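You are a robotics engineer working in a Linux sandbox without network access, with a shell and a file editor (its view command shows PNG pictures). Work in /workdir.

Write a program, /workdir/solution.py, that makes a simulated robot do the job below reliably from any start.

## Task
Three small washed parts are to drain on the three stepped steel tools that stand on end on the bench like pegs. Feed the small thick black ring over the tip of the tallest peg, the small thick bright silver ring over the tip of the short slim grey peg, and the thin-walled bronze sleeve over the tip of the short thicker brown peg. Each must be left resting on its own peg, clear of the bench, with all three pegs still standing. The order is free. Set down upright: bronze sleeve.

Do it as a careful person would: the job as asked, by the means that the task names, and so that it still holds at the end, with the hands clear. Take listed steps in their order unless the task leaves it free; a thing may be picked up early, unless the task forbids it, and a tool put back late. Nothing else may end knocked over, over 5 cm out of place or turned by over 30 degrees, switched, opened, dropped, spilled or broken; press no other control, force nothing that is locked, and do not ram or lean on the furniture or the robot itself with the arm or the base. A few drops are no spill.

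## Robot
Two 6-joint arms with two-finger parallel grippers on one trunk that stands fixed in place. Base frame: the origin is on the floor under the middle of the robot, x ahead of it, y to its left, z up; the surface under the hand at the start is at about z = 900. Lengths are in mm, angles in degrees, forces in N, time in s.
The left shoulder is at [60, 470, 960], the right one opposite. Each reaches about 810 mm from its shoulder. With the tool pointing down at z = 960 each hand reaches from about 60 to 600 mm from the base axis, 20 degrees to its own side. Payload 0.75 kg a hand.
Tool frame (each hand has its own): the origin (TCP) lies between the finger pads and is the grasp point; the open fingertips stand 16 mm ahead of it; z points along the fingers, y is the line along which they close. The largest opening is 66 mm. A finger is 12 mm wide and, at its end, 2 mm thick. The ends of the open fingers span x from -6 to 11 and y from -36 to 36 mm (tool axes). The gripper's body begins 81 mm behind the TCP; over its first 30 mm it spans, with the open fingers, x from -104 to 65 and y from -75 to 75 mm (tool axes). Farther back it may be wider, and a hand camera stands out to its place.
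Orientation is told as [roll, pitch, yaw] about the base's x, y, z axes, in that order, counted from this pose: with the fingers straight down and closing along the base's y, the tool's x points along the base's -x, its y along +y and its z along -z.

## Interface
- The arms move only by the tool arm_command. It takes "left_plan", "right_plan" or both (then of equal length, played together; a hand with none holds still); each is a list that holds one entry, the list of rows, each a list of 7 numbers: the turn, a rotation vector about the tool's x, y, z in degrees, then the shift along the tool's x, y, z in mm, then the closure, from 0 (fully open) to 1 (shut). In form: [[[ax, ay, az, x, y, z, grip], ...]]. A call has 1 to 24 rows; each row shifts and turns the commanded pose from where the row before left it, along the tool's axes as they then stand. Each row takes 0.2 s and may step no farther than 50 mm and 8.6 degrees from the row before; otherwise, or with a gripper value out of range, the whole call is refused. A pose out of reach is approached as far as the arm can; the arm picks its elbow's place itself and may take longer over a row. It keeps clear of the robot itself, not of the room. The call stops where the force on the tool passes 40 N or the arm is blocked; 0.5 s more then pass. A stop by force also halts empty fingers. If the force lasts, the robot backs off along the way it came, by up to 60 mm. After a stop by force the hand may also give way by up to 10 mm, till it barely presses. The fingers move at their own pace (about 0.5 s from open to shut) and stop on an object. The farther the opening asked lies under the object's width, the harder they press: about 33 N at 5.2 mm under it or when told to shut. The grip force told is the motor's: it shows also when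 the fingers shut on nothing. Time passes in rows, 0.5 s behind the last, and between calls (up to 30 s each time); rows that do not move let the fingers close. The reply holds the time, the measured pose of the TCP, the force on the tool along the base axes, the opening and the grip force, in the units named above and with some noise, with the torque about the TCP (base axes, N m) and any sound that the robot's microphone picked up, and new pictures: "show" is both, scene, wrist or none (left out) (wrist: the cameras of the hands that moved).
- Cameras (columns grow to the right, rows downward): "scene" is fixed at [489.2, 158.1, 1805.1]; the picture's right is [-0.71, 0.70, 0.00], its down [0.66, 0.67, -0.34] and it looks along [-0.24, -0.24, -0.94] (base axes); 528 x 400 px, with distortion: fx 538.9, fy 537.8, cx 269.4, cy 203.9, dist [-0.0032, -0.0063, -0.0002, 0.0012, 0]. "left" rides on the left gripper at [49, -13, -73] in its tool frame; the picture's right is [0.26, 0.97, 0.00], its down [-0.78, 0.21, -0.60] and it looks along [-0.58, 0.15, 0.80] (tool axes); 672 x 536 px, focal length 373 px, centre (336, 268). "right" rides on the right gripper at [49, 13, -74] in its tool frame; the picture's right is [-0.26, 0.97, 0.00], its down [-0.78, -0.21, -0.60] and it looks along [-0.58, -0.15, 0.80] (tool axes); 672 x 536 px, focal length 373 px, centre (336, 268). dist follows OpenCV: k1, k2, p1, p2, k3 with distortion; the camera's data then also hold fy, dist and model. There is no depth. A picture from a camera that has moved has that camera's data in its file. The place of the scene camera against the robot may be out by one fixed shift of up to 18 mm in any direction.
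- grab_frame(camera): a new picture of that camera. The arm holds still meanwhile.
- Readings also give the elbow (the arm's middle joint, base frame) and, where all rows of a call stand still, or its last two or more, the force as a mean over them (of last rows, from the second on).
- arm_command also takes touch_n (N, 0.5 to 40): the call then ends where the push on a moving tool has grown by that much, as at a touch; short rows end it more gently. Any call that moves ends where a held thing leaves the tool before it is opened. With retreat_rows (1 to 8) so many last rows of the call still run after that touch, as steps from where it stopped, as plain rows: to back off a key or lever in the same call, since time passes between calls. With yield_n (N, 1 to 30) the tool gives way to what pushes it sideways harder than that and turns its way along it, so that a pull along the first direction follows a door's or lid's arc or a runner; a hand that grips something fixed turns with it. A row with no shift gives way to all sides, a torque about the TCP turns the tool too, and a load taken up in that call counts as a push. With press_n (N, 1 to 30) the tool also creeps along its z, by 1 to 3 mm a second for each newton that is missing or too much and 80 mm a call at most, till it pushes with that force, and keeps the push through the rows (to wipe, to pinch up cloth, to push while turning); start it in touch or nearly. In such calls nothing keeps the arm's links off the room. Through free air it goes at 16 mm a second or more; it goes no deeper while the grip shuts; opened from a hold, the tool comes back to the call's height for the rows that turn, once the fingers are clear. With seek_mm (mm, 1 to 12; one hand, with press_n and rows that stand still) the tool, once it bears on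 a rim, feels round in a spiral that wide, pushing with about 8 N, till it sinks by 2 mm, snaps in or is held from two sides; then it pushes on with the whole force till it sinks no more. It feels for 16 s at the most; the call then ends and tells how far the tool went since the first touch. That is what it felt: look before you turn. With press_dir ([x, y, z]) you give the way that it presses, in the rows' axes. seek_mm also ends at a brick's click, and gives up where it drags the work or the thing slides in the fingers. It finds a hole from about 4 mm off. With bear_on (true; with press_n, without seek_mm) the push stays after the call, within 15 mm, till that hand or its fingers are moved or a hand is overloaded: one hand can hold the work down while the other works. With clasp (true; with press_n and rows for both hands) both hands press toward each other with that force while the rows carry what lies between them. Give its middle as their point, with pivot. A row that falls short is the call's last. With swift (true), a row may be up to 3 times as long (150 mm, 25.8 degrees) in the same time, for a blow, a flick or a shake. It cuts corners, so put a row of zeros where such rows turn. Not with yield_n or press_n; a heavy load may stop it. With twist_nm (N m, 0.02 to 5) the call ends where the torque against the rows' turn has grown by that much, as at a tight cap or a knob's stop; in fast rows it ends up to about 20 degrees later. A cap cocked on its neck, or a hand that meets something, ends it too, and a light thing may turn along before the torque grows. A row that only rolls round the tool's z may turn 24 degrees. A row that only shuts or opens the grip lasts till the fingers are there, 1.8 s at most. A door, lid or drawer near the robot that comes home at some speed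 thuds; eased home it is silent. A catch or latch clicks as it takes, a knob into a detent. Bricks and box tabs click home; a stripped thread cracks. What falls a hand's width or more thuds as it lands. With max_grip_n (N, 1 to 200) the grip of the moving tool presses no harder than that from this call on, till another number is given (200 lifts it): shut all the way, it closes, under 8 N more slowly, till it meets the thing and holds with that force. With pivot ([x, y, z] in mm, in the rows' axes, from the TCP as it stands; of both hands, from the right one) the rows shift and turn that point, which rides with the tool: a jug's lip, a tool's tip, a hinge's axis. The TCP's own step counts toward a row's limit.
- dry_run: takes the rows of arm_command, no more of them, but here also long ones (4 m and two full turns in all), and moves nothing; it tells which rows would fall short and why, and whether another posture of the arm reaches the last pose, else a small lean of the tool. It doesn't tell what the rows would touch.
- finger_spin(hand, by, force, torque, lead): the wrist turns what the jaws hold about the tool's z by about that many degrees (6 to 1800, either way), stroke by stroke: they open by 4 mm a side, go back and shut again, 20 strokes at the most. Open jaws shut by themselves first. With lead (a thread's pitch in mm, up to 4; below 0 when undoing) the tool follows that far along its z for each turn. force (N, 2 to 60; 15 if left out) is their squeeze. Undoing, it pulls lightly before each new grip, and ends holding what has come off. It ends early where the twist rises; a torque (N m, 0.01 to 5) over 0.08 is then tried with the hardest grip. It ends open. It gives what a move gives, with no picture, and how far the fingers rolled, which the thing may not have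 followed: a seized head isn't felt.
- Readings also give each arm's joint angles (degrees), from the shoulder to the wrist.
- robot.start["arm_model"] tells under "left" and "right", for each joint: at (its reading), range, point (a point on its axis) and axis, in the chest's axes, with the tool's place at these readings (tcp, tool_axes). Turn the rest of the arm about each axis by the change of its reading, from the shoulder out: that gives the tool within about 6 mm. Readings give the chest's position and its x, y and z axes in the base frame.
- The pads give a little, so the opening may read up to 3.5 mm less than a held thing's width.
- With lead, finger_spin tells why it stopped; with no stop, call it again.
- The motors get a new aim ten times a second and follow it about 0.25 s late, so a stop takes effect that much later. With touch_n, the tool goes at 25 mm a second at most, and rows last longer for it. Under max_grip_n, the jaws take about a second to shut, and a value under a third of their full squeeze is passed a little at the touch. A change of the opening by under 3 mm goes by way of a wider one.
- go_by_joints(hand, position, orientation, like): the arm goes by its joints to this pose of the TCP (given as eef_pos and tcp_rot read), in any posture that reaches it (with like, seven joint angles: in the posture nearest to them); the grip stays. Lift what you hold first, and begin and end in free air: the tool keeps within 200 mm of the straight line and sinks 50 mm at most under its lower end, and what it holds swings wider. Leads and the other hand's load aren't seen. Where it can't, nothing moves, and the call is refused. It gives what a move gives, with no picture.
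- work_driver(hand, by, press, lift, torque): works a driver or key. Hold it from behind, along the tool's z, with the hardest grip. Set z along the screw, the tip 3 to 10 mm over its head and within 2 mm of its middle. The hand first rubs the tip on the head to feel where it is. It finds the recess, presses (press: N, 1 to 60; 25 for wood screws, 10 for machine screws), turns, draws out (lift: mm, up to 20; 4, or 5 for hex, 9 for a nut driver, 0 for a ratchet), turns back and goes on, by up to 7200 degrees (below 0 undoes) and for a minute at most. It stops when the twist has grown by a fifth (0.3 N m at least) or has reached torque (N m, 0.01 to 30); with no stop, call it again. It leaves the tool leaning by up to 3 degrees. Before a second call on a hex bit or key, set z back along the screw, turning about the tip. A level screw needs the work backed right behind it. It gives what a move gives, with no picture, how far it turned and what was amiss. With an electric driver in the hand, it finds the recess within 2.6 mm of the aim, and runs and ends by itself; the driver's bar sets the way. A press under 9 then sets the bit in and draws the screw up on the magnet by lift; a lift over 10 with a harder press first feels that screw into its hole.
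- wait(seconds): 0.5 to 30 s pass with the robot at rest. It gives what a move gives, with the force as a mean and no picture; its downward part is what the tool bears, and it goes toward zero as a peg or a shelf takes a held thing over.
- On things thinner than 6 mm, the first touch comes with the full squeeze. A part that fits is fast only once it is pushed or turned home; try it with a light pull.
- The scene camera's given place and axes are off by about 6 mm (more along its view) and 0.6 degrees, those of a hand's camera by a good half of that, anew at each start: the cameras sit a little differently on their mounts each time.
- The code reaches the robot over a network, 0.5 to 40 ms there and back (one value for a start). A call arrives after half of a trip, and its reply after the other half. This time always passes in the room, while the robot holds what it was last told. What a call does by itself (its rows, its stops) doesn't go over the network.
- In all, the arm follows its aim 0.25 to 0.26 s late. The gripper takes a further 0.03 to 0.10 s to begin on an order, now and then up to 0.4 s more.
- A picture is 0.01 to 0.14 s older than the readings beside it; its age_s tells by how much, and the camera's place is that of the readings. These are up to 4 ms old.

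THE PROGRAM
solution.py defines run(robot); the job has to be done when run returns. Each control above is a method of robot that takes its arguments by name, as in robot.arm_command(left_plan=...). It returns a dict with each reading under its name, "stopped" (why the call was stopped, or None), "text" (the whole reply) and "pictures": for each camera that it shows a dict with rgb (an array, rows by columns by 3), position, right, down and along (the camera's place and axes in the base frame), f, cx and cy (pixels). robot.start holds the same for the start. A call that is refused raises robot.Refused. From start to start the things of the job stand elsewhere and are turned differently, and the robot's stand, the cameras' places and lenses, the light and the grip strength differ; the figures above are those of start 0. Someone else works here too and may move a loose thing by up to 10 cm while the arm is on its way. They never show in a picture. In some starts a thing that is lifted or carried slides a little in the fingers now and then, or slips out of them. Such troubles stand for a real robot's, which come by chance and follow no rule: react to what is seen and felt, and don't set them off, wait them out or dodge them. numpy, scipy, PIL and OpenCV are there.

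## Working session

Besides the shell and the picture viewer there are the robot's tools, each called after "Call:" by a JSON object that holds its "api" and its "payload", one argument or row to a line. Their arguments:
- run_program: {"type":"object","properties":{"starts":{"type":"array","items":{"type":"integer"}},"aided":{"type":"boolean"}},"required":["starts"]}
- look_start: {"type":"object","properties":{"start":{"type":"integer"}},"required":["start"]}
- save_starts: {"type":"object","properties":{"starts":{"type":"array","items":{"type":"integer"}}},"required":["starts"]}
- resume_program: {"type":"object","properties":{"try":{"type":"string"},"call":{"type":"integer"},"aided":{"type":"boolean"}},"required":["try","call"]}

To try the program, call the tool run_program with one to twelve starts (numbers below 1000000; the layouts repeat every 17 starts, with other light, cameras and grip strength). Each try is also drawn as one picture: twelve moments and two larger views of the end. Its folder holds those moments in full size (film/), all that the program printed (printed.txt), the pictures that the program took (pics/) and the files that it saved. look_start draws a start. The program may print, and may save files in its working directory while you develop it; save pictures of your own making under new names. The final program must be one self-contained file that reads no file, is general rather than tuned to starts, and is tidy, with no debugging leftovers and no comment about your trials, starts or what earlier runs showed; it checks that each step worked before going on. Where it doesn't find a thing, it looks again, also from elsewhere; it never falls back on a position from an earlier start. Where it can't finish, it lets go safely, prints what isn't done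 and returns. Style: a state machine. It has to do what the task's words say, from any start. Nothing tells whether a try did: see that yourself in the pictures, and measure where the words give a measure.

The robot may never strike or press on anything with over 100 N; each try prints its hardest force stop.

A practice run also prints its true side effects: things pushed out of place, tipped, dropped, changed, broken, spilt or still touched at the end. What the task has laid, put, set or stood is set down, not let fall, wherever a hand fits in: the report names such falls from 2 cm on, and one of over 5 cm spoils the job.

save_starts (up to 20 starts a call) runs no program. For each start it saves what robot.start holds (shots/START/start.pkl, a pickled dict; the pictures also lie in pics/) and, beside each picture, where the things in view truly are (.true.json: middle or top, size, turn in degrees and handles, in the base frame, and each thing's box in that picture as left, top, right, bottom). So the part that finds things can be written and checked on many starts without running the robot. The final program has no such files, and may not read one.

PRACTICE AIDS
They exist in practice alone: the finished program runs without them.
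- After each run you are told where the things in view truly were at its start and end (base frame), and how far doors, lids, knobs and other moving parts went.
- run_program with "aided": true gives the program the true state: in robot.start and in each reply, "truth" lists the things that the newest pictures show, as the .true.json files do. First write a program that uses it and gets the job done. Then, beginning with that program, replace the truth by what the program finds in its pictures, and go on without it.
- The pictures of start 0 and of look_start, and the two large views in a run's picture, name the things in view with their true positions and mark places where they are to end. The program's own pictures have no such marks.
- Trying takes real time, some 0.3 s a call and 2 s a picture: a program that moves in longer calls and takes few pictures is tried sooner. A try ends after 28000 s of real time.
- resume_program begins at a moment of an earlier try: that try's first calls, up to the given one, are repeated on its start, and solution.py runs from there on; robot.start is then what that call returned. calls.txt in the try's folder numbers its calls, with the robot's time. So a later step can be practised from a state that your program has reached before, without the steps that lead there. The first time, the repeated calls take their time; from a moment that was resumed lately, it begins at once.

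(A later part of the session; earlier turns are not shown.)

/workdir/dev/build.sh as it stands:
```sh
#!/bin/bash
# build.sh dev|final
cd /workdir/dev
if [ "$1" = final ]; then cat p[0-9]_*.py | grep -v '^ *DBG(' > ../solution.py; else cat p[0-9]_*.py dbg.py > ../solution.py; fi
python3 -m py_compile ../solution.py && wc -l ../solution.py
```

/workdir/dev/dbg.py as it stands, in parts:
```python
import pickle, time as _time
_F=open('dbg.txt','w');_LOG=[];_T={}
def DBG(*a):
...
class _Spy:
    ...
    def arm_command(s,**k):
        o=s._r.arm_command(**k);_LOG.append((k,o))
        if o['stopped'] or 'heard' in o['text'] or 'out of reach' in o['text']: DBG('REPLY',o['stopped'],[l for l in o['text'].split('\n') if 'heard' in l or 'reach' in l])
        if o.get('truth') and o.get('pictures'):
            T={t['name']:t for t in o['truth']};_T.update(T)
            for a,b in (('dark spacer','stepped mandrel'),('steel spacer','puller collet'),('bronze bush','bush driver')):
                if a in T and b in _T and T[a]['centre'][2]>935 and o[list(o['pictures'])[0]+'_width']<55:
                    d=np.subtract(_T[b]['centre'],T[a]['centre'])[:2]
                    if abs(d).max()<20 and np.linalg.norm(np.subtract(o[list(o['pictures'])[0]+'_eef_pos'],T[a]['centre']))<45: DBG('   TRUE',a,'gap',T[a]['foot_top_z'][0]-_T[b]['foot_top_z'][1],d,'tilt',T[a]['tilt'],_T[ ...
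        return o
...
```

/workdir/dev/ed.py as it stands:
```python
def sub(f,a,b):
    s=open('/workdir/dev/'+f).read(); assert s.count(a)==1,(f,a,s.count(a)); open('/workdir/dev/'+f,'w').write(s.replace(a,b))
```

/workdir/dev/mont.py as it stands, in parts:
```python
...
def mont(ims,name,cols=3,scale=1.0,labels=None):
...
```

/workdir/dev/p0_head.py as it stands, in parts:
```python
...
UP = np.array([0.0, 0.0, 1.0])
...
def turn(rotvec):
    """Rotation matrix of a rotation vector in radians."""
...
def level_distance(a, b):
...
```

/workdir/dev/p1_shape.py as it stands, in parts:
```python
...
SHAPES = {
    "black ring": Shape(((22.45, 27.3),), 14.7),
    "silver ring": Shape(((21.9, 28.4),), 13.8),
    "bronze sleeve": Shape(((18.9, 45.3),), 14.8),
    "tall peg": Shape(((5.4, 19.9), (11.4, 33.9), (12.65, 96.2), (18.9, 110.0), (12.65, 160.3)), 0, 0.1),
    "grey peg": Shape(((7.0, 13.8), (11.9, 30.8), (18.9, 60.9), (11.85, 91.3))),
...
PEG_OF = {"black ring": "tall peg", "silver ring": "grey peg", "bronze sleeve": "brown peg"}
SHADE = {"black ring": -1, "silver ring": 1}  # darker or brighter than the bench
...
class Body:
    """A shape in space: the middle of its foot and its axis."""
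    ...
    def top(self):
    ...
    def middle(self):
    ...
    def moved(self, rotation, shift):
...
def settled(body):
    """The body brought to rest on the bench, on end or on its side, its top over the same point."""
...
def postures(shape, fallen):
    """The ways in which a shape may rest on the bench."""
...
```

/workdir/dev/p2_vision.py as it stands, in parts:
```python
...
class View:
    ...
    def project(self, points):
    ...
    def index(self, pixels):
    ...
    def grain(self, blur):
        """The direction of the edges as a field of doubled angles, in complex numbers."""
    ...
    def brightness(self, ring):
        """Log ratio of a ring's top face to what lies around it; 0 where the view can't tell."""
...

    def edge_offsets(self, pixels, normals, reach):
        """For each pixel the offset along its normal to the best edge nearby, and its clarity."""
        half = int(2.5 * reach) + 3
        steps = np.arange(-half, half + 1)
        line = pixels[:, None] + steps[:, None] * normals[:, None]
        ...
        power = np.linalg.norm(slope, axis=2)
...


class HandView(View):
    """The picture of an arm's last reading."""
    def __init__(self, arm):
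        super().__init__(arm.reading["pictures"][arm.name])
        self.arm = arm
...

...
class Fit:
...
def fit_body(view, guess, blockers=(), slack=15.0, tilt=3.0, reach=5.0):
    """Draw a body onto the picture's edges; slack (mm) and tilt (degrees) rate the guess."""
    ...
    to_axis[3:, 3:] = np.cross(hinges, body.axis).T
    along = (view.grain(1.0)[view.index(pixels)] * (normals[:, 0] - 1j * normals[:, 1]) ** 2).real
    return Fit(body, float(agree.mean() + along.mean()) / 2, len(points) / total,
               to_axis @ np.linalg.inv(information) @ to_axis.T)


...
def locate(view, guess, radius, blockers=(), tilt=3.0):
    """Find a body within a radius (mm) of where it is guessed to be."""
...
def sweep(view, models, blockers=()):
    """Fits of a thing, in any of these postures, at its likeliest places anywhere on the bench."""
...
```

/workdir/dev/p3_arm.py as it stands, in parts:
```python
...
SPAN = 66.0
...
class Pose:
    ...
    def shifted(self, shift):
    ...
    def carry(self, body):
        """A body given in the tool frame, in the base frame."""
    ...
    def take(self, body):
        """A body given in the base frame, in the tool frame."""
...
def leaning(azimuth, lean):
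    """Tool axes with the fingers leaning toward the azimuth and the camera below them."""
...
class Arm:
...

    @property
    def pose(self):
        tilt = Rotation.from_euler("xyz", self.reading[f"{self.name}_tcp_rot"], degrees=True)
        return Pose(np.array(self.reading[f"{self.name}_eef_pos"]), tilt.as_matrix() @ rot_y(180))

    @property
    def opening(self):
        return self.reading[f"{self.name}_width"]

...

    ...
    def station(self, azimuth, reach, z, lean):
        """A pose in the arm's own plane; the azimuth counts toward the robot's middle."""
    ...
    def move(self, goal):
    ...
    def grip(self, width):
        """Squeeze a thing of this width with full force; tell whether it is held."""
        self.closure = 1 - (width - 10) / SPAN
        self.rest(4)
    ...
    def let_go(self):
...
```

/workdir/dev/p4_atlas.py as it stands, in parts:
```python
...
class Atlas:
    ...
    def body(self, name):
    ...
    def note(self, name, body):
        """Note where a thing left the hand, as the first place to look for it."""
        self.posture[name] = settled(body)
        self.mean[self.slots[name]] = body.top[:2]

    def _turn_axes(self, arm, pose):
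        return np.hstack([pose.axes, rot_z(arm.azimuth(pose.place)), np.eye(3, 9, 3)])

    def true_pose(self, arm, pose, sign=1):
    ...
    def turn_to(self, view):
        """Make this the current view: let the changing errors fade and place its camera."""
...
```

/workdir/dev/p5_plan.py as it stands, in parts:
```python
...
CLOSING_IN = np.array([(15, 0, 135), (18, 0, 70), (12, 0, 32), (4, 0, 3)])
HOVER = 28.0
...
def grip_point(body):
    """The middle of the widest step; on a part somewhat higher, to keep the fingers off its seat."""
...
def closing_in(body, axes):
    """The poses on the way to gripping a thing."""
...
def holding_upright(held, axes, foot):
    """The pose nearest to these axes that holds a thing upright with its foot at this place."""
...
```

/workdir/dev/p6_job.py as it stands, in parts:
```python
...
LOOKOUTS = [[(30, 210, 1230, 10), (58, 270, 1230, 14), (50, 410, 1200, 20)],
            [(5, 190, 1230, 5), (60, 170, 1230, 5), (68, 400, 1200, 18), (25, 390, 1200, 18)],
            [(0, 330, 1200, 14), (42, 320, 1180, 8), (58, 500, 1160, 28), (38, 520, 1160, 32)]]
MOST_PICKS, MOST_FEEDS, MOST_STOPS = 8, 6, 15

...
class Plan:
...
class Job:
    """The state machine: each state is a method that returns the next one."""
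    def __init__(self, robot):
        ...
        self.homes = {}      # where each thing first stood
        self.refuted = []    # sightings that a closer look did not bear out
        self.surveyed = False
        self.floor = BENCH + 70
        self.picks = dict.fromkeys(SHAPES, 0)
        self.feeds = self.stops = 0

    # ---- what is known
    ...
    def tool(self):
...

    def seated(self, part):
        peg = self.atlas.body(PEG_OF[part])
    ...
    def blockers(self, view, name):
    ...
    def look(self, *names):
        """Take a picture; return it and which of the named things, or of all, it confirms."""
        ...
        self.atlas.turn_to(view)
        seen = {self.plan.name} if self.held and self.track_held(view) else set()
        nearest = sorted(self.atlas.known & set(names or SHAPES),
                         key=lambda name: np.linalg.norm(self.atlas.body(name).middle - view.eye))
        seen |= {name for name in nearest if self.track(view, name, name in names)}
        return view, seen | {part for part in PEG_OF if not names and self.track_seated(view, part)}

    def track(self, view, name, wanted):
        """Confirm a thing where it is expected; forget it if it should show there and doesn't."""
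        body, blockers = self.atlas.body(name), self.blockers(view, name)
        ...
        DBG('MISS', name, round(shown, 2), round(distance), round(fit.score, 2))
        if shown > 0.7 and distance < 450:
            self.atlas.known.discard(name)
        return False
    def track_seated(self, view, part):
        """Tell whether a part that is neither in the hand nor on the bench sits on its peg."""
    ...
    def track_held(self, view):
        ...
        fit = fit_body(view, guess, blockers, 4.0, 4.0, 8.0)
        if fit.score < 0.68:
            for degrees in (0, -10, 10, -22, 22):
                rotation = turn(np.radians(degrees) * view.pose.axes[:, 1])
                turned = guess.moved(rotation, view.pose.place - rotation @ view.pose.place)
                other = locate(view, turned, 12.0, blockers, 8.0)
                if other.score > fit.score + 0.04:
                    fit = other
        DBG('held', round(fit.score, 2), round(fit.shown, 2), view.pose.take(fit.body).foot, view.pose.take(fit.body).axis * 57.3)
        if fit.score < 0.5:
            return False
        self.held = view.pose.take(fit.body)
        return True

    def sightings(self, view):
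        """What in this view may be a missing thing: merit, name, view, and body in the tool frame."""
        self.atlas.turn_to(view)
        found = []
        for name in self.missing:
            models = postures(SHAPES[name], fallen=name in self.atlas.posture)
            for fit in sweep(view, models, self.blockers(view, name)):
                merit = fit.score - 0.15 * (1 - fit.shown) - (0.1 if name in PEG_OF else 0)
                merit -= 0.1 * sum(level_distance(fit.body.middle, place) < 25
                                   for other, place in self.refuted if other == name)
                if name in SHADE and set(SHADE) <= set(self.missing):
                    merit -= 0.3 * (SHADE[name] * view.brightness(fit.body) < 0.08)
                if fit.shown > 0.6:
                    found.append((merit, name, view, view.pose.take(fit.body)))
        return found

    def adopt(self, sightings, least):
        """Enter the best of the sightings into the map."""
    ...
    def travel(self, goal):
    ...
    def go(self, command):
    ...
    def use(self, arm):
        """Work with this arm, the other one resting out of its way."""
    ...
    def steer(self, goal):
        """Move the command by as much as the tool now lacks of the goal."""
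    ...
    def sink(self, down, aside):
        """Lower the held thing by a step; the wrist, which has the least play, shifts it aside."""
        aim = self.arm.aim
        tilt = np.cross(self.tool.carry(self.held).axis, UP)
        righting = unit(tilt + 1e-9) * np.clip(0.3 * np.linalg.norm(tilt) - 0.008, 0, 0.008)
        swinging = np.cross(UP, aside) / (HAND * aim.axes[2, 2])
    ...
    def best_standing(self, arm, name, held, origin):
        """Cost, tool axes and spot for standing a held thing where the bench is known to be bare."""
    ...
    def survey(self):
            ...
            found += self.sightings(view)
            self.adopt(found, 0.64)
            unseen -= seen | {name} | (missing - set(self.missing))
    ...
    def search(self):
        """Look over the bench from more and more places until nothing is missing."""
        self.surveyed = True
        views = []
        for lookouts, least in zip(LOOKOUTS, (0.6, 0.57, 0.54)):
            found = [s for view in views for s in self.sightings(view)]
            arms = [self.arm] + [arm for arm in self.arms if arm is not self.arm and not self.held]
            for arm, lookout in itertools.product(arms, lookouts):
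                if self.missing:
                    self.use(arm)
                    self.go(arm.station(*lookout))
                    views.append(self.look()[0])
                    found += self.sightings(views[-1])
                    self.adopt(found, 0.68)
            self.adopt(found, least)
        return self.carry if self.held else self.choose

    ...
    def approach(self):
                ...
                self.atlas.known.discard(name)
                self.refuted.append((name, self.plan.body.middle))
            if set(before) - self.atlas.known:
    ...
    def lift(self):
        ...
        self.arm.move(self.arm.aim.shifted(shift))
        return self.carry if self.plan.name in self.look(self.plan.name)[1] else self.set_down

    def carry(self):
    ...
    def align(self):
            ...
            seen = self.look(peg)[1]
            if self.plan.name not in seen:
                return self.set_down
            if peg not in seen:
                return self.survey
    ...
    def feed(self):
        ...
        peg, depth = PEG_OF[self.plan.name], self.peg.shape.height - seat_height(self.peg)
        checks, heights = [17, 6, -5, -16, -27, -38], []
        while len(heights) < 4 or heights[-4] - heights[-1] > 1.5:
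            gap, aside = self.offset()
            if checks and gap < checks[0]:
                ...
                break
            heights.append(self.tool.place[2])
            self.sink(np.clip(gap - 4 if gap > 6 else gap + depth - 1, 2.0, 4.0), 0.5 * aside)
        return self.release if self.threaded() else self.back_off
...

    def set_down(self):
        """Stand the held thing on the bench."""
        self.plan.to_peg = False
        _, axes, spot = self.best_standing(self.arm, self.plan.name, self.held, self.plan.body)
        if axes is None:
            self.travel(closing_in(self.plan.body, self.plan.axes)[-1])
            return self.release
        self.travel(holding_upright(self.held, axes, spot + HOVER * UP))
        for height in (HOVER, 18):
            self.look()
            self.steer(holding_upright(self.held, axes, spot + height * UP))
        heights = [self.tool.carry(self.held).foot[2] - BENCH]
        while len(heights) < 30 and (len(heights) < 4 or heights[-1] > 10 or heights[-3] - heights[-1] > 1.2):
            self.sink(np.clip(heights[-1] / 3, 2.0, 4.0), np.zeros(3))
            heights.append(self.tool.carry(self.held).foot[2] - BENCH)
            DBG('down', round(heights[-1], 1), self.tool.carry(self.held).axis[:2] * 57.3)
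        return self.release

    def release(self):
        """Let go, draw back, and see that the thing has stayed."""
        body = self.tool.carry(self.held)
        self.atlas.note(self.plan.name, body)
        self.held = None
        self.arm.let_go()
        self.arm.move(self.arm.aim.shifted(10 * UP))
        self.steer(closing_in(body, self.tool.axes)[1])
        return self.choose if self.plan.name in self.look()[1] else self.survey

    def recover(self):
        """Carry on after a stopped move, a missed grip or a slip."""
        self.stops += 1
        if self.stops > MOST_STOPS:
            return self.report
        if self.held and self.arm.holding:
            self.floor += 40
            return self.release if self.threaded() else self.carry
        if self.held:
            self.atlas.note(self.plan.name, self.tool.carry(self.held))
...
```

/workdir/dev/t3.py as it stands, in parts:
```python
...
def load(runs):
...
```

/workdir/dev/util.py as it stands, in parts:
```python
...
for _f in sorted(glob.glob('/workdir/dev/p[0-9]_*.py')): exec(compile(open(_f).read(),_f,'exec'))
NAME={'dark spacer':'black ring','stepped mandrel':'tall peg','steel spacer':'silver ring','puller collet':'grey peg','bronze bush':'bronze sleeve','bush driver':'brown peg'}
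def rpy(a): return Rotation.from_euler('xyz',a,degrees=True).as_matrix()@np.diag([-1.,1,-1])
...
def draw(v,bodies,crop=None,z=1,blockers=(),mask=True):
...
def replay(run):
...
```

```bash
cd /workdir/dev; python3 - <<'E'
from ed import sub
sub('p2_vision.py','''    along = (view.grain(1.0)[view.index(pixels)] * (normals[:, 0] - 1j * normals[:, 1]) ** 2).real
    return Fit(body, float(agree.mean() + along.mean()) / 2, len(points) / total,
               to_axis @ np.linalg.inv(information) @ to_axis.T)
''','''    # Every direction of the outline counts alike, so that parallel lines can't pass for a body.
    doubled = (normals[:, 0] - 1j * normals[:, 1]) ** 2
    support = (agree + (view.grain(1.0)[view.index(pixels)] * doubled).real) / 2
    alike = np.exp(4 * (np.outer(doubled, doubled.conj()).real - 1)).mean(1)
    DBG2(support.mean())
    return Fit(body, float(np.average(support, weights=1 / (alike + 0.03))), len(points) / total,
               to_axis @ np.linalg.inv(information) @ to_axis.T)
''')
E
cat > t12.py <<'E'
import util
from util import *
from multiprocessing import Pool
OLD=[0]
util.DBG2=lambda x:OLD.__setitem__(0,x)
fb=util.fit_body
def fb2(*a,**k):
    OLD[0]=0;f=fb(*a,**k);f.old=OLD[0];return f
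util.fit_body=fb2
def work(a):
    run,sel=a;out=[];T={}
    for i,arm,k,o in replay(run):
        if i in sel and o.get('pictures'):
            v=HandView(arm);T.update({NAME[t['name']]:t for t in o['truth'] if t['name'] in NAME})
            for n in SHAPES:
                t0=time.time()
                F=sweep(v,postures(SHAPES[n],n in('silver ring','bronze sleeve') or (n=='grey peg' and i%4==3)))
                for f in F:
                    if f.shown>.6:
                        ok=n in T and np.linalg.norm(f.body.middle-T[n]['centre'])<42 and (T[n]['tilt']<20)==f.body.upright
                        near=min(T,key=lambda m:np.linalg.norm(f.body.middle-T[m]['centre']))
                        out.append((run,i,n,ok,f.body.upright,f.old,f.score,f.body.middle.round(),near if np.linalg.norm(f.body.middle-T[near]['centre'])<60 else '-',time.time()-t0))
    return out
if __name__=='__main__':
    R=sum(Pool(2).map(work,[('008_start1',[6,8,11,13,15,47,49,55,58,71,121,123,132]),('008_start4',[6,8,11,13,70,75,83]),('008_start8',[4,6,8,15,152,209])],1),[])
    pickle.dump(R,open('sw.pkl','wb'))
    best={}
    for r in R:
        if r[3]: best[r[:3]]=max(best.get(r[:3],r),r,key=lambda r:r[6])
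    for n in SHAPES: print(n,' '.join(f"{r[5]:.2f}/{r[6]:.2f}{'' if r[4] else 'L'}" for r in best.values() if r[2]==n))
    for key in (5,6):
        print('false by',key)
        for r in sorted([r for r in R if not r[3] and not('ring' in r[2] and 'ring' in r[8])],key=lambda r:-r[key])[:9]: print(r[:3],r[4],round(r[5],2),round(r[6],2),r[7],r[8],round(r[9],1))
E
OMP_NUM_THREADS=1 OPENBLAS_NUM_THREADS=1 timeout 550 python3 t12.py
```

```text
black ring 0.84/0.84 0.78/0.78 0.83/0.83 0.82/0.81 0.84/0.84 0.78/0.78 0.87/0.86 0.79/0.79 0.83/0.83 0.85/0.85 0.86/0.86
silver ring 0.74/0.75 0.85/0.85 0.74/0.74 0.86/0.85 0.84/0.84 0.84/0.84 0.84/0.84 0.83/0.83 0.78/0.78 0.84/0.83 0.76/0.76 0.78/0.78 0.81/0.81
bronze sleeve 0.85/0.86 0.68/0.67L 0.69/0.62L 0.69/0.68L 0.65/0.66L 0.69/0.67L 0.70/0.70 0.82/0.82 0.81/0.82 0.74/0.75
tall peg 0.60/0.58 0.67/0.66 0.67/0.65 0.65/0.61 0.67/0.64 0.66/0.66 0.70/0.67 0.62/0.62 0.66/0.64 0.61/0.59 0.69/0.70 0.65/0.62 0.71/0.69 0.58/0.56 0.65/0.64 0.81/0.82 0.67/0.65
grey peg 0.66/0.67 0.70/0.69 0.69/0.70 0.74/0.73 0.73/0.73 0.76/0.76 0.74/0.75 0.72/0.71 0.72/0.72 0.73/0.73 0.69/0.68 0.69/0.69 0.44/0.43 0.73/0.74 0.69/0.69 0.41/0.42 0.41/0.41
brown peg 0.66/0.66 0.60/0.61 0.68/0.68 0.76/0.77 0.66/0.67 0.62/0.61 0.63/0.64 0.71/0.71 0.69/0.70 0.69/0.69 0.71/0.73 0.75/0.76 0.36/0.36 0.45/0.45
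false by 5
('008_start4', 8, 'silver ring') False 0.9 0.6 [ 203. -122.  923.] - 1.1
('008_start4', 8, 'bronze sleeve') False 0.88 0.53 [ 195. -119.  923.] - 1.1
('008_start4', 8, 'silver ring') False 0.86 0.53 [ 203. -140.  922.] - 1.1
('008_start8', 152, 'silver ring') False 0.86 0.52 [ 193. -245.  924.] - 1.3
('008_start4', 8, 'silver ring') False 0.85 0.58 [ 227. -217.  924.] - 1.1
('008_start1', 11, 'silver ring') False 0.85 0.51 [ 197. -143.  920.] - 1.1
('008_start1', 58, 'silver ring') False 0.82 0.45 [171. 195. 923.] - 1.4
('008_start1', 47, 'silver ring') False 0.81 0.45 [ 193. -170.  924.] - 1.3
('008_start8', 15, 'silver ring') False 0.81 0.51 [228. 239. 920.] - 1.0
false by 6
('008_start8', 8, 'bronze sleeve') False 0.75 0.68 [ 238. -227.  920.] - 1.0
('008_start8', 8, 'bronze sleeve') False 0.74 0.67 [ 238. -232.  916.] - 1.0
('008_start4', 70, 'bronze sleeve') True 0.66 0.66 [ 477. -271.  907.] grey peg 1.0
('008_start4', 83, 'black ring') True 0.63 0.63 [ 331. -275.  905.] bronze sleeve 0.1
('008_start8', 6, 'bronze sleeve') True 0.63 0.63 [388. -74. 924.] - 0.9
('008_start1', 8, 'bronze sleeve') False 0.7 0.62 [ 234. -236.  915.] - 1.1
('008_start1', 13, 'black ring') True 0.61 0.61 [ 404. -158.  902.] bronze sleeve 0.1
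('008_start1', 121, 'grey peg') True 0.6 0.61 [296.  23. 949.] silver ring 0.2
('008_start8', 15, 'bronze sleeve') True 0.59 0.61 [531. -26. 904.] - 1.0
```

```bash
cd /workdir/dev; python3 - <<'E'
from ed import sub
sub('p2_vision.py','''    DBG2(support.mean())
''','')
E
cat > t13.py <<'E'
from util import *
ims=[];lab=[]
for run,sel in (('008_start1',[47,55,58,71,123,132]),('008_start8',[8,6])):
    for i,arm,k,o in replay(run):
        if i in sel:
            v=HandView(arm);F=sorted([f for f in sweep(v,postures(SHAPES['bronze sleeve'],True)) if f.shown>.6],key=lambda f:-f.score)
            f=F[0];g=fit_body(v,f.body,(),15,8)
            ims.append(draw(v,[g.body],300,4,mask=False));lab.append(f"{i} {f.score:.2f} {g.score:.2f} z{g.body.middle[2]:.0f} az{g.body.axis[2]:.2f}")
mont(ims,'v.png',4,1,lab)
E
python3 t13.py
```

```text
(no output)
```

View /workdir/pics/v.png

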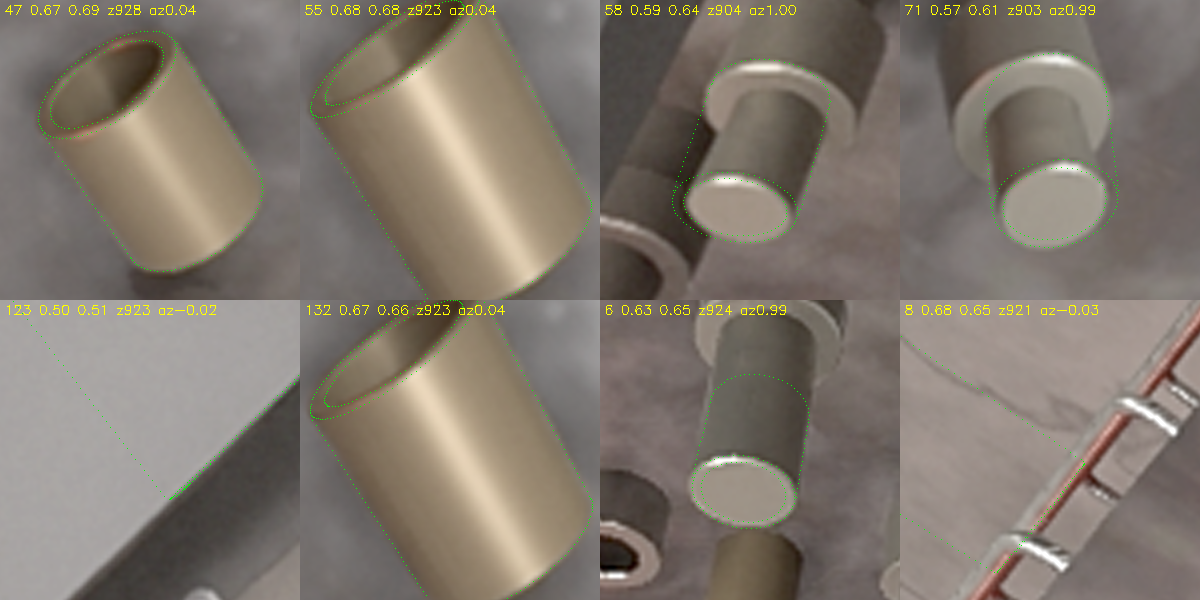

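```bash
cd /workdir/dev; cat ../runs/008_start{4,8}/dbg.txt | awk '$2=="held"{print $3}' | sort -n | head -8 | xargs; python3 - <<'E'
from ed import sub
sub('p3_arm.py','(width - 10) / SPAN','(width - 15) / SPAN')
sub('p2_vision.py','''    def edge_offsets(self''','''    def warmth(self, body):
        """How much redder than blue a body is, as a log ratio against the whole picture."""
        inside = body.middle + 5.0 * np.array(list(itertools.product(range(-2, 3), repeat=3)))
        red_over_blue = self.tone[..., 1] / 35
        return float(np.median(red_over_blue[self.index(self.project(inside))]) - np.median(red_over_blue))

    def edge_offsets(self''')
sub('p4_atlas.py','''        """Note where a thing left the hand, as the first place to look for it."""
        self.posture[name] = settled(body)
        self.mean[self.slots[name]] = body.top[:2]
''','''        """Note where a thing left the hand, as the first place to look for it."""
        slots = self.slots[name]
        self.posture[name] = settled(body)
        self.mean[slots] = body.top[:2]
        self.cov[slots] = self.cov[:, slots] = 0
        self.cov[slots, slots] = 5.0 ** 2
''')
f='p6_job.py'
sub(f,'''        seen = {self.plan.name} if self.held and self.track_held(view) else set()
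        nearest = sorted(self.atlas.known & set(names or SHAPES),
                         key=lambda name: np.linalg.norm(self.atlas.body(name).middle - view.eye))
        seen |= {name for name in nearest if self.track(view, name, name in names)}
        return view, seen | {part for part in PEG_OF if not names and self.track_seated(view, part)}
''','''        seen = {self.plan.name} if self.held and self.track_held(view) else set()
        for part, peg in PEG_OF.items():
            if not names and self.track_seated(view, part):
                seen |= {part, peg}
        nearest = sorted(self.atlas.known & set(names or SHAPES),
                         key=lambda name: np.linalg.norm(self.atlas.body(name).middle - view.eye))
        return view, seen | {name for name in nearest if self.track(view, name, name in names)}
''')
sub(f,'''        if shown > 0.7 and distance < 450:
''','''        if shown > 0.7 and distance < 450 and name not in map(PEG_OF.get, self.on_peg):
''')
sub(f,'''        if fit.score < 0.68:
            for degrees in (0, -10, 10, -22, 22):
                rotation = turn(np.radians(degrees) * view.pose.axes[:, 1])
                turned = guess.moved(rotation, view.pose.place - rotation @ view.pose.place)
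                other = locate(view, turned, 12.0, blockers, 8.0)
                if other.score > fit.score + 0.04:
                    fit = other
''','''        for degrees in sorted(range(-90, 91, 10), key=abs):
            if fit.score > 0.68 - abs(degrees) / 600:
                break
            rotation = turn(np.radians(degrees) * view.pose.axes[:, 1])
            slid = guess.moved(rotation, view.pose.place - rotation @ view.pose.place - 8 * UP)
            other = locate(view, slid, 24.0, blockers, 8.0)
            if other.score > fit.score + 0.04:
                fit = other
''')
sub(f,'''        if fit.score < 0.5:
            return False
        self.held =''','''        if fit.score < 0.57:
            return False
        self.held =''')
sub(f,'''    def sightings(self, view):
        """What in this view may be a missing thing: merit, name, view, and body in the tool frame."""
        self.atlas.turn_to(view)
        found = []
        for name in self.missing:
            models = postures(SHAPES[name], fallen=name in self.atlas.posture)
            for fit in sweep(view, models, self.blockers(view, name)):
                merit = fit.score - 0.15 * (1 - fit.shown) - (0.1 if name in PEG_OF else 0)
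                merit -= 0.1 * sum(level_distance(fit.body.middle, place) < 25
                                   for other, place in self.refuted if other == name)
                if name in SHADE and set(SHADE) <= set(self.missing):
                    merit -= 0.3 * (SHADE[name] * view.brightness(fit.body) < 0.08)
                if fit.shown > 0.6:
                    found.append((merit, name, view, view.pose.take(fit.body)))
        return found
''','''    def merit(self, view, name, fit):
        """How far a fit can be trusted to be this thing."""
        merit = fit.score - 0.15 * (1 - fit.shown) - (0.06 if name in SHADE else 0)
        merit -= 0.1 * sum(level_distance(fit.body.middle, place) < 25 for place in self.refuted[name])
        if name in SHADE and set(SHADE) <= set(self.missing):
            merit -= 0.3 * (SHADE[name] * view.brightness(fit.body) < 0.08)
        if name == "bronze sleeve":
            merit -= 0.15 * (view.warmth(fit.body) < 0.1)
        return merit

    def sightings(self, view, fallen=False):
        """What in this view may be a missing thing: merit, name, view, and body in the tool frame."""
        found = []
        for name in self.sought:
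            models = postures(SHAPES[name], fallen or name in self.atlas.posture)
            found += [(self.merit(view, name, fit), name, view, view.pose.take(fit.body))
                      for fit in sweep(view, models, self.blockers(view, name)) if fit.shown > 0.6]
        return found
''')
sub(f,'''    def seated(self, part):''','''    @property
    def sought(self):
        return [name for name in self.missing if self.searches[name] < MOST_SEARCHES]

    def seated(self, part):''')
sub(f,'''        self.refuted = []    # sightings that a closer look did not bear out
''','''        self.refuted = {name: [] for name in SHAPES}  # where a closer look did not find it
''')
sub(f,'''        self.picks = dict.fromkeys(SHAPES, 0)
''','''        self.picks = dict.fromkeys(SHAPES, 0)
        self.searches = dict.fromkeys(SHAPES, 0)
''')
sub(f,'MOST_PICKS, MOST_FEEDS, MOST_STOPS = 8, 6, 15','MOST_PICKS, MOST_FEEDS, MOST_SEARCHES, MOST_STOPS = 10, 6, 5, 15')
sub(f,'self.refuted.append((name, self.plan.body.middle))','self.refuted[name].append(self.plan.body.middle)')
sub(f,'self.adopt(found, 0.64)','self.adopt(found, 0.6)')
sub(f,'''        self.surveyed = True
        views = []
        for lookouts, least in zip(LOOKOUTS, (0.6, 0.57, 0.54)):
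            found = [s for view in views for s in self.sightings(view)]
            arms = [self.arm] + [arm for arm in self.arms if arm is not self.arm and not self.held]
            for arm, lookout in itertools.product(arms, lookouts):
                if self.missing:
                    self.use(arm)
                    self.go(arm.station(*lookout))
                    views.append(self.look()[0])
                    found += self.sightings(views[-1])
                    self.adopt(found, 0.68)
            self.adopt(found, least)
''','''        self.surveyed, found = True, []
        for lookouts, least in zip(LOOKOUTS, (0.6, 0.56, 0.52)):
            arms = [self.arm] + [arm for arm in self.arms if arm is not self.arm and not self.held]
            for arm, lookout in itertools.product(arms, lookouts):
                if self.sought:
                    self.use(arm)
                    self.go(arm.station(*lookout))
                    found += self.sightings(self.look()[0], fallen=lookouts is LOOKOUTS[-1])
                    self.adopt(found, 0.66)
            self.adopt(found, least)
            for name in self.missing:
                self.searches[name] += 1
''')
sub(f,'''        return self.carry if self.plan.name in self.look(self.plan.name)[1] else self.set_down
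''','''        if self.plan.name in self.look(self.plan.name)[1] and self.slid < 8:
            return self.carry
        self.plan.to_peg = False
        return self.lower
''')
sub(f,'''    @property
    def missing(self):''','''    @property
    def slid(self):
        """How far the held thing has moved from its place in the fingers."""
        return np.linalg.norm((grip_point(self.held) - CLOSING_IN[-1])[[0, 2]])

    @property
    def missing(self):''')
sub(f,'''            if self.plan.name not in seen:
                return self.set_down
''','''            if self.plan.name not in seen or self.slid > 14:
                return self.set_down
''')
sub(f,'''        checks, heights = [17, 6, -5, -16, -27, -38], []
        while len(heights) < 4 or heights[-4] - heights[-1] > 1.5:
''','''        checks, descent = [17, 6, -5, -16, -27, -38], Descent(self.arm)
        while not descent.stalled():
''')
sub(f,'''            heights.append(self.tool.place[2])
            self.sink(np.clip(gap - 4''','''            self.sink(np.clip(gap - 4''')
s=open(f).read()
a=s.index('    def set_down(self):');b=s.index('    def recover(self):')
s=s[:a]+'''    def set_down(self):
        """Hold the thing upright over a bare spot of the bench, or else as and where it was picked up."""
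        self.plan.to_peg = False
        _, axes, spot = self.best_standing(self.arm, self.plan.name, self.held, self.plan.body)
        if axes is None:
            self.travel(closing_in(self.plan.body, self.plan.axes)[-1].shifted(40 * UP))
            return self.lower
        self.travel(holding_upright(self.held, axes, spot + 40 * UP))
        for _ in range(2):
            if self.plan.name in self.look()[1]:
                self.steer(holding_upright(self.held, axes, spot + HOVER * UP))
        return self.lower

    def lower(self):
        """Sink until the bench takes the held thing over."""
        descent = Descent(self.arm)
        for _ in range(40):
            body = self.tool.carry(self.held)
            height = body.middle[2] - settled(body).middle[2]
            DBG('down', round(height, 1), body.axis[:2] * 57.3)
            if descent.stalled(expected=height < 5) or height < -8:
                break
            self.sink(np.clip(height / 3, 2.0, 4.0), np.zeros(3))
        return self.release

    def release(self):
        """Let go, draw back, and see that the thing has stayed."""
        name, body = self.plan.name, self.tool.carry(self.held)
        self.atlas.note(name, body)
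        (self.on_peg if self.plan.to_peg else self.atlas.known).add(name)
        self.held = None
        self.arm.let_go()
        self.arm.move(self.arm.aim.shifted(12 * UP))
        self.steer(closing_in(body, self.tool.axes)[1])
        return self.choose if name in self.look()[1] else self.survey

'''+s[b:]
open(f,'w').write(s)
sub(f,'''        tilt = np.cross(self.tool.carry(self.held).axis, UP)
''','''        body = self.tool.carry(self.held)
        tilt = np.cross(body.axis, settled(body).axis)
''')
open('p3_arm.py','a').write('''

class Descent:
    """Watches an arm sink by steps. The joints' play has to be taken up before it moves at all."""

    def __init__(self, arm):
        self.arm, self.heights = arm, []

    def stalled(self, expected=False):
        self.heights.append(np.array([self.arm.aim.place[2], self.arm.pose.place[2]]))
        if len(self.heights) < 4:
            return False
        told, sunk = self.heights[0] - self.heights[-1]
        told_lately, sunk_lately = self.heights[-4] - self.heights[-1]
        return told - sunk > 32 or ((expected or sunk > 5) and sunk_lately < 0.2 * told_lately)
''')
sub('dbg.py','''        o=s._r.arm_command(**k);''','''        if _time.time()-_T0>_CAP: raise SystemExit('dev time cap')
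        o=s._r.arm_command(**k);''')
sub('dbg.py',"_LOG=[];","_LOG=[];_T0=_time.time();_CAP=1100;")
E
cat > t14.py <<'E'
from util import *
import types,util
util.DBG=lambda *a:print(*a)
for run,sel in (('008_start1',{28:'bronze sleeve',30:'bronze sleeve',32:'bronze sleeve',34:'bronze sleeve',85:'silver ring',87:'silver ring',541:'bronze sleeve'}),):
    for i,arm,k,o in replay(run):
        if i in sel:
            J=Job(arm.robot);J.arm=arm;b=Body(SHAPES[sel[i]],np.array([0,0,900.]));J.plan=Plan(arm,sel[i],b,None,True)
            J.held=closing_in(b,leaning(0,28 if i<500 else 50))[-1].take(b);t=time.time();print(i,end=' ');J.track_held(HandView(arm));print('   ',round(time.time()-t,1),J.slid)
W=[]
for r in pickle.load(open('sw.pkl','rb')):
    if r[2]=='bronze sleeve' and r[6]>.5: W.append(r)
for run in sorted({r[0] for r in W}):
    out={True:[],False:[]}
    for i,arm,k,o in replay(run):
        for r in W:
            if r[:2]==(run,i): out[bool(r[3]) or r[8]=='bronze sleeve'].append(round(HandView(arm).warmth(Body(SHAPES[r[2]],r[7]-[0,0,22])),2))
    print(run,sorted(out[True])[:8],sorted(out[False])[-8:])
E
python3 t14.py; ./build.sh dev
```

```text
0.7 0.71 0.73 0.74 0.76 0.77 0.78 0.78
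28 held 0.67 0.82 [30.06 -0.92 49.72] [-25.63   0.23 -51.25]
    0.3 25.408752731282203
30 held 0.71 0.85 [30.4  -0.89 53.07] [-25.38  -0.56 -51.37]
    0.2 28.472162984508415
32 held 0.6 0.87 [-13.09  -1.69  56.57] [ 29.15   0.94 -49.32]
    1.6 29.468120107280583
34 held 0.59 0.86 [-13.57  -2.16  55.98] [ 30.01   0.98 -48.8 ]
    1.5 29.13914499437575
85 held 0.8 0.86 [22.25  2.98 35.34] [-24.64   0.03 -51.73]
    0.2 17.53409833399155
87 held 0.82 0.85 [21.94  3.04 35.25] [-24.61   0.07 -51.75]
    0.2 17.286692636552722
541 held 0.69 0.7 [25.42 -0.82 29.52] [-43.5   -0.28 -37.3 ]
    0.2 8.199161725007363
008_start1 [0.09, 0.28, 0.28, 0.29, 0.29, 0.3, 0.3] [0.08, 0.08, 0.09, 0.09, 0.09, 0.1, 0.1, 0.1]
008_start4 [0.19, 0.23, 0.28] [0.05, 0.06, 0.06, 0.06, 0.07, 0.07, 0.08, 0.3]
008_start8 [0.24] [0.05, 0.07, 0.07, 0.07, 0.08, 0.09, 0.09, 0.16]
1380 ../solution.py
```

```bash
cd /workdir/dev; sed -i 's/view.warmth(fit.body) < 0.1)/view.warmth(fit.body) < 0.14)/' p6_job.py; ./build.sh dev; cat > rep.sh <<'E'
#!/bin/bash
# rep.sh NNN : short story of each try
for d in /workdir/runs/$1_start${2:-*}; do echo "== $(basename $d)"; python3 - $d <<'P'
import sys,re,numpy as np
out=[];off=[];tilt=0;held=1
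for l in open(sys.argv[1]+'/dbg.txt'):
    w=l.split();n=[float(x) for x in re.findall(r'-?\d+\.?\d*',l)]
    if w[1]=='PLAN': out.append('\n  '+' '.join(w[:1]+w[2:]));off=[];tilt=0;held=1
    elif w[1]=='STATE' and w[2] in('survey','recover','set_down','back_off','lower'): out.append(f'{w[2]}@{w[0]}')
    elif w[1]=='STATE' and w[2]=='release' and off:
        o=np.array(off);e=o[(o[:,0]<2.5)&(o[:,0]>-4)]
        out.append(f'[entry {e[:,1].max() if len(e) else -1:.1f} on {o[o[:,0]<2.5,1].max(initial=0):.1f} end {o[-1,0]:.1f} pegtilt {tilt:.0f} held {held}]')
    elif w[1]=='offset': off.append((n[1],np.hypot(n[2],n[3])))
    elif w[1]=='held': held=min(held,n[1])
    elif w[1]=='TRUE': tilt=max(tilt,n[-1])
    elif w[1]=='MISS': out.append(f'MISS({" ".join(w[2:3]+w[4:])})@{w[0]}')
    elif w[1]=='adopt' and out: out.append(f'adopt({w[2]} {n[1]} {n[2]:.0f},{n[3]:.0f} {"L" if abs(n[7])<.7 else ""})@{w[0]}')
    elif w[1]=='REPLY': out.append('REPLY('+' '.join(w[2:])[:90]+')')
print(' '.join(out)[:2500])
P
done
E
chmod +x rep.sh
```

```text
1380 ../solution.py
```

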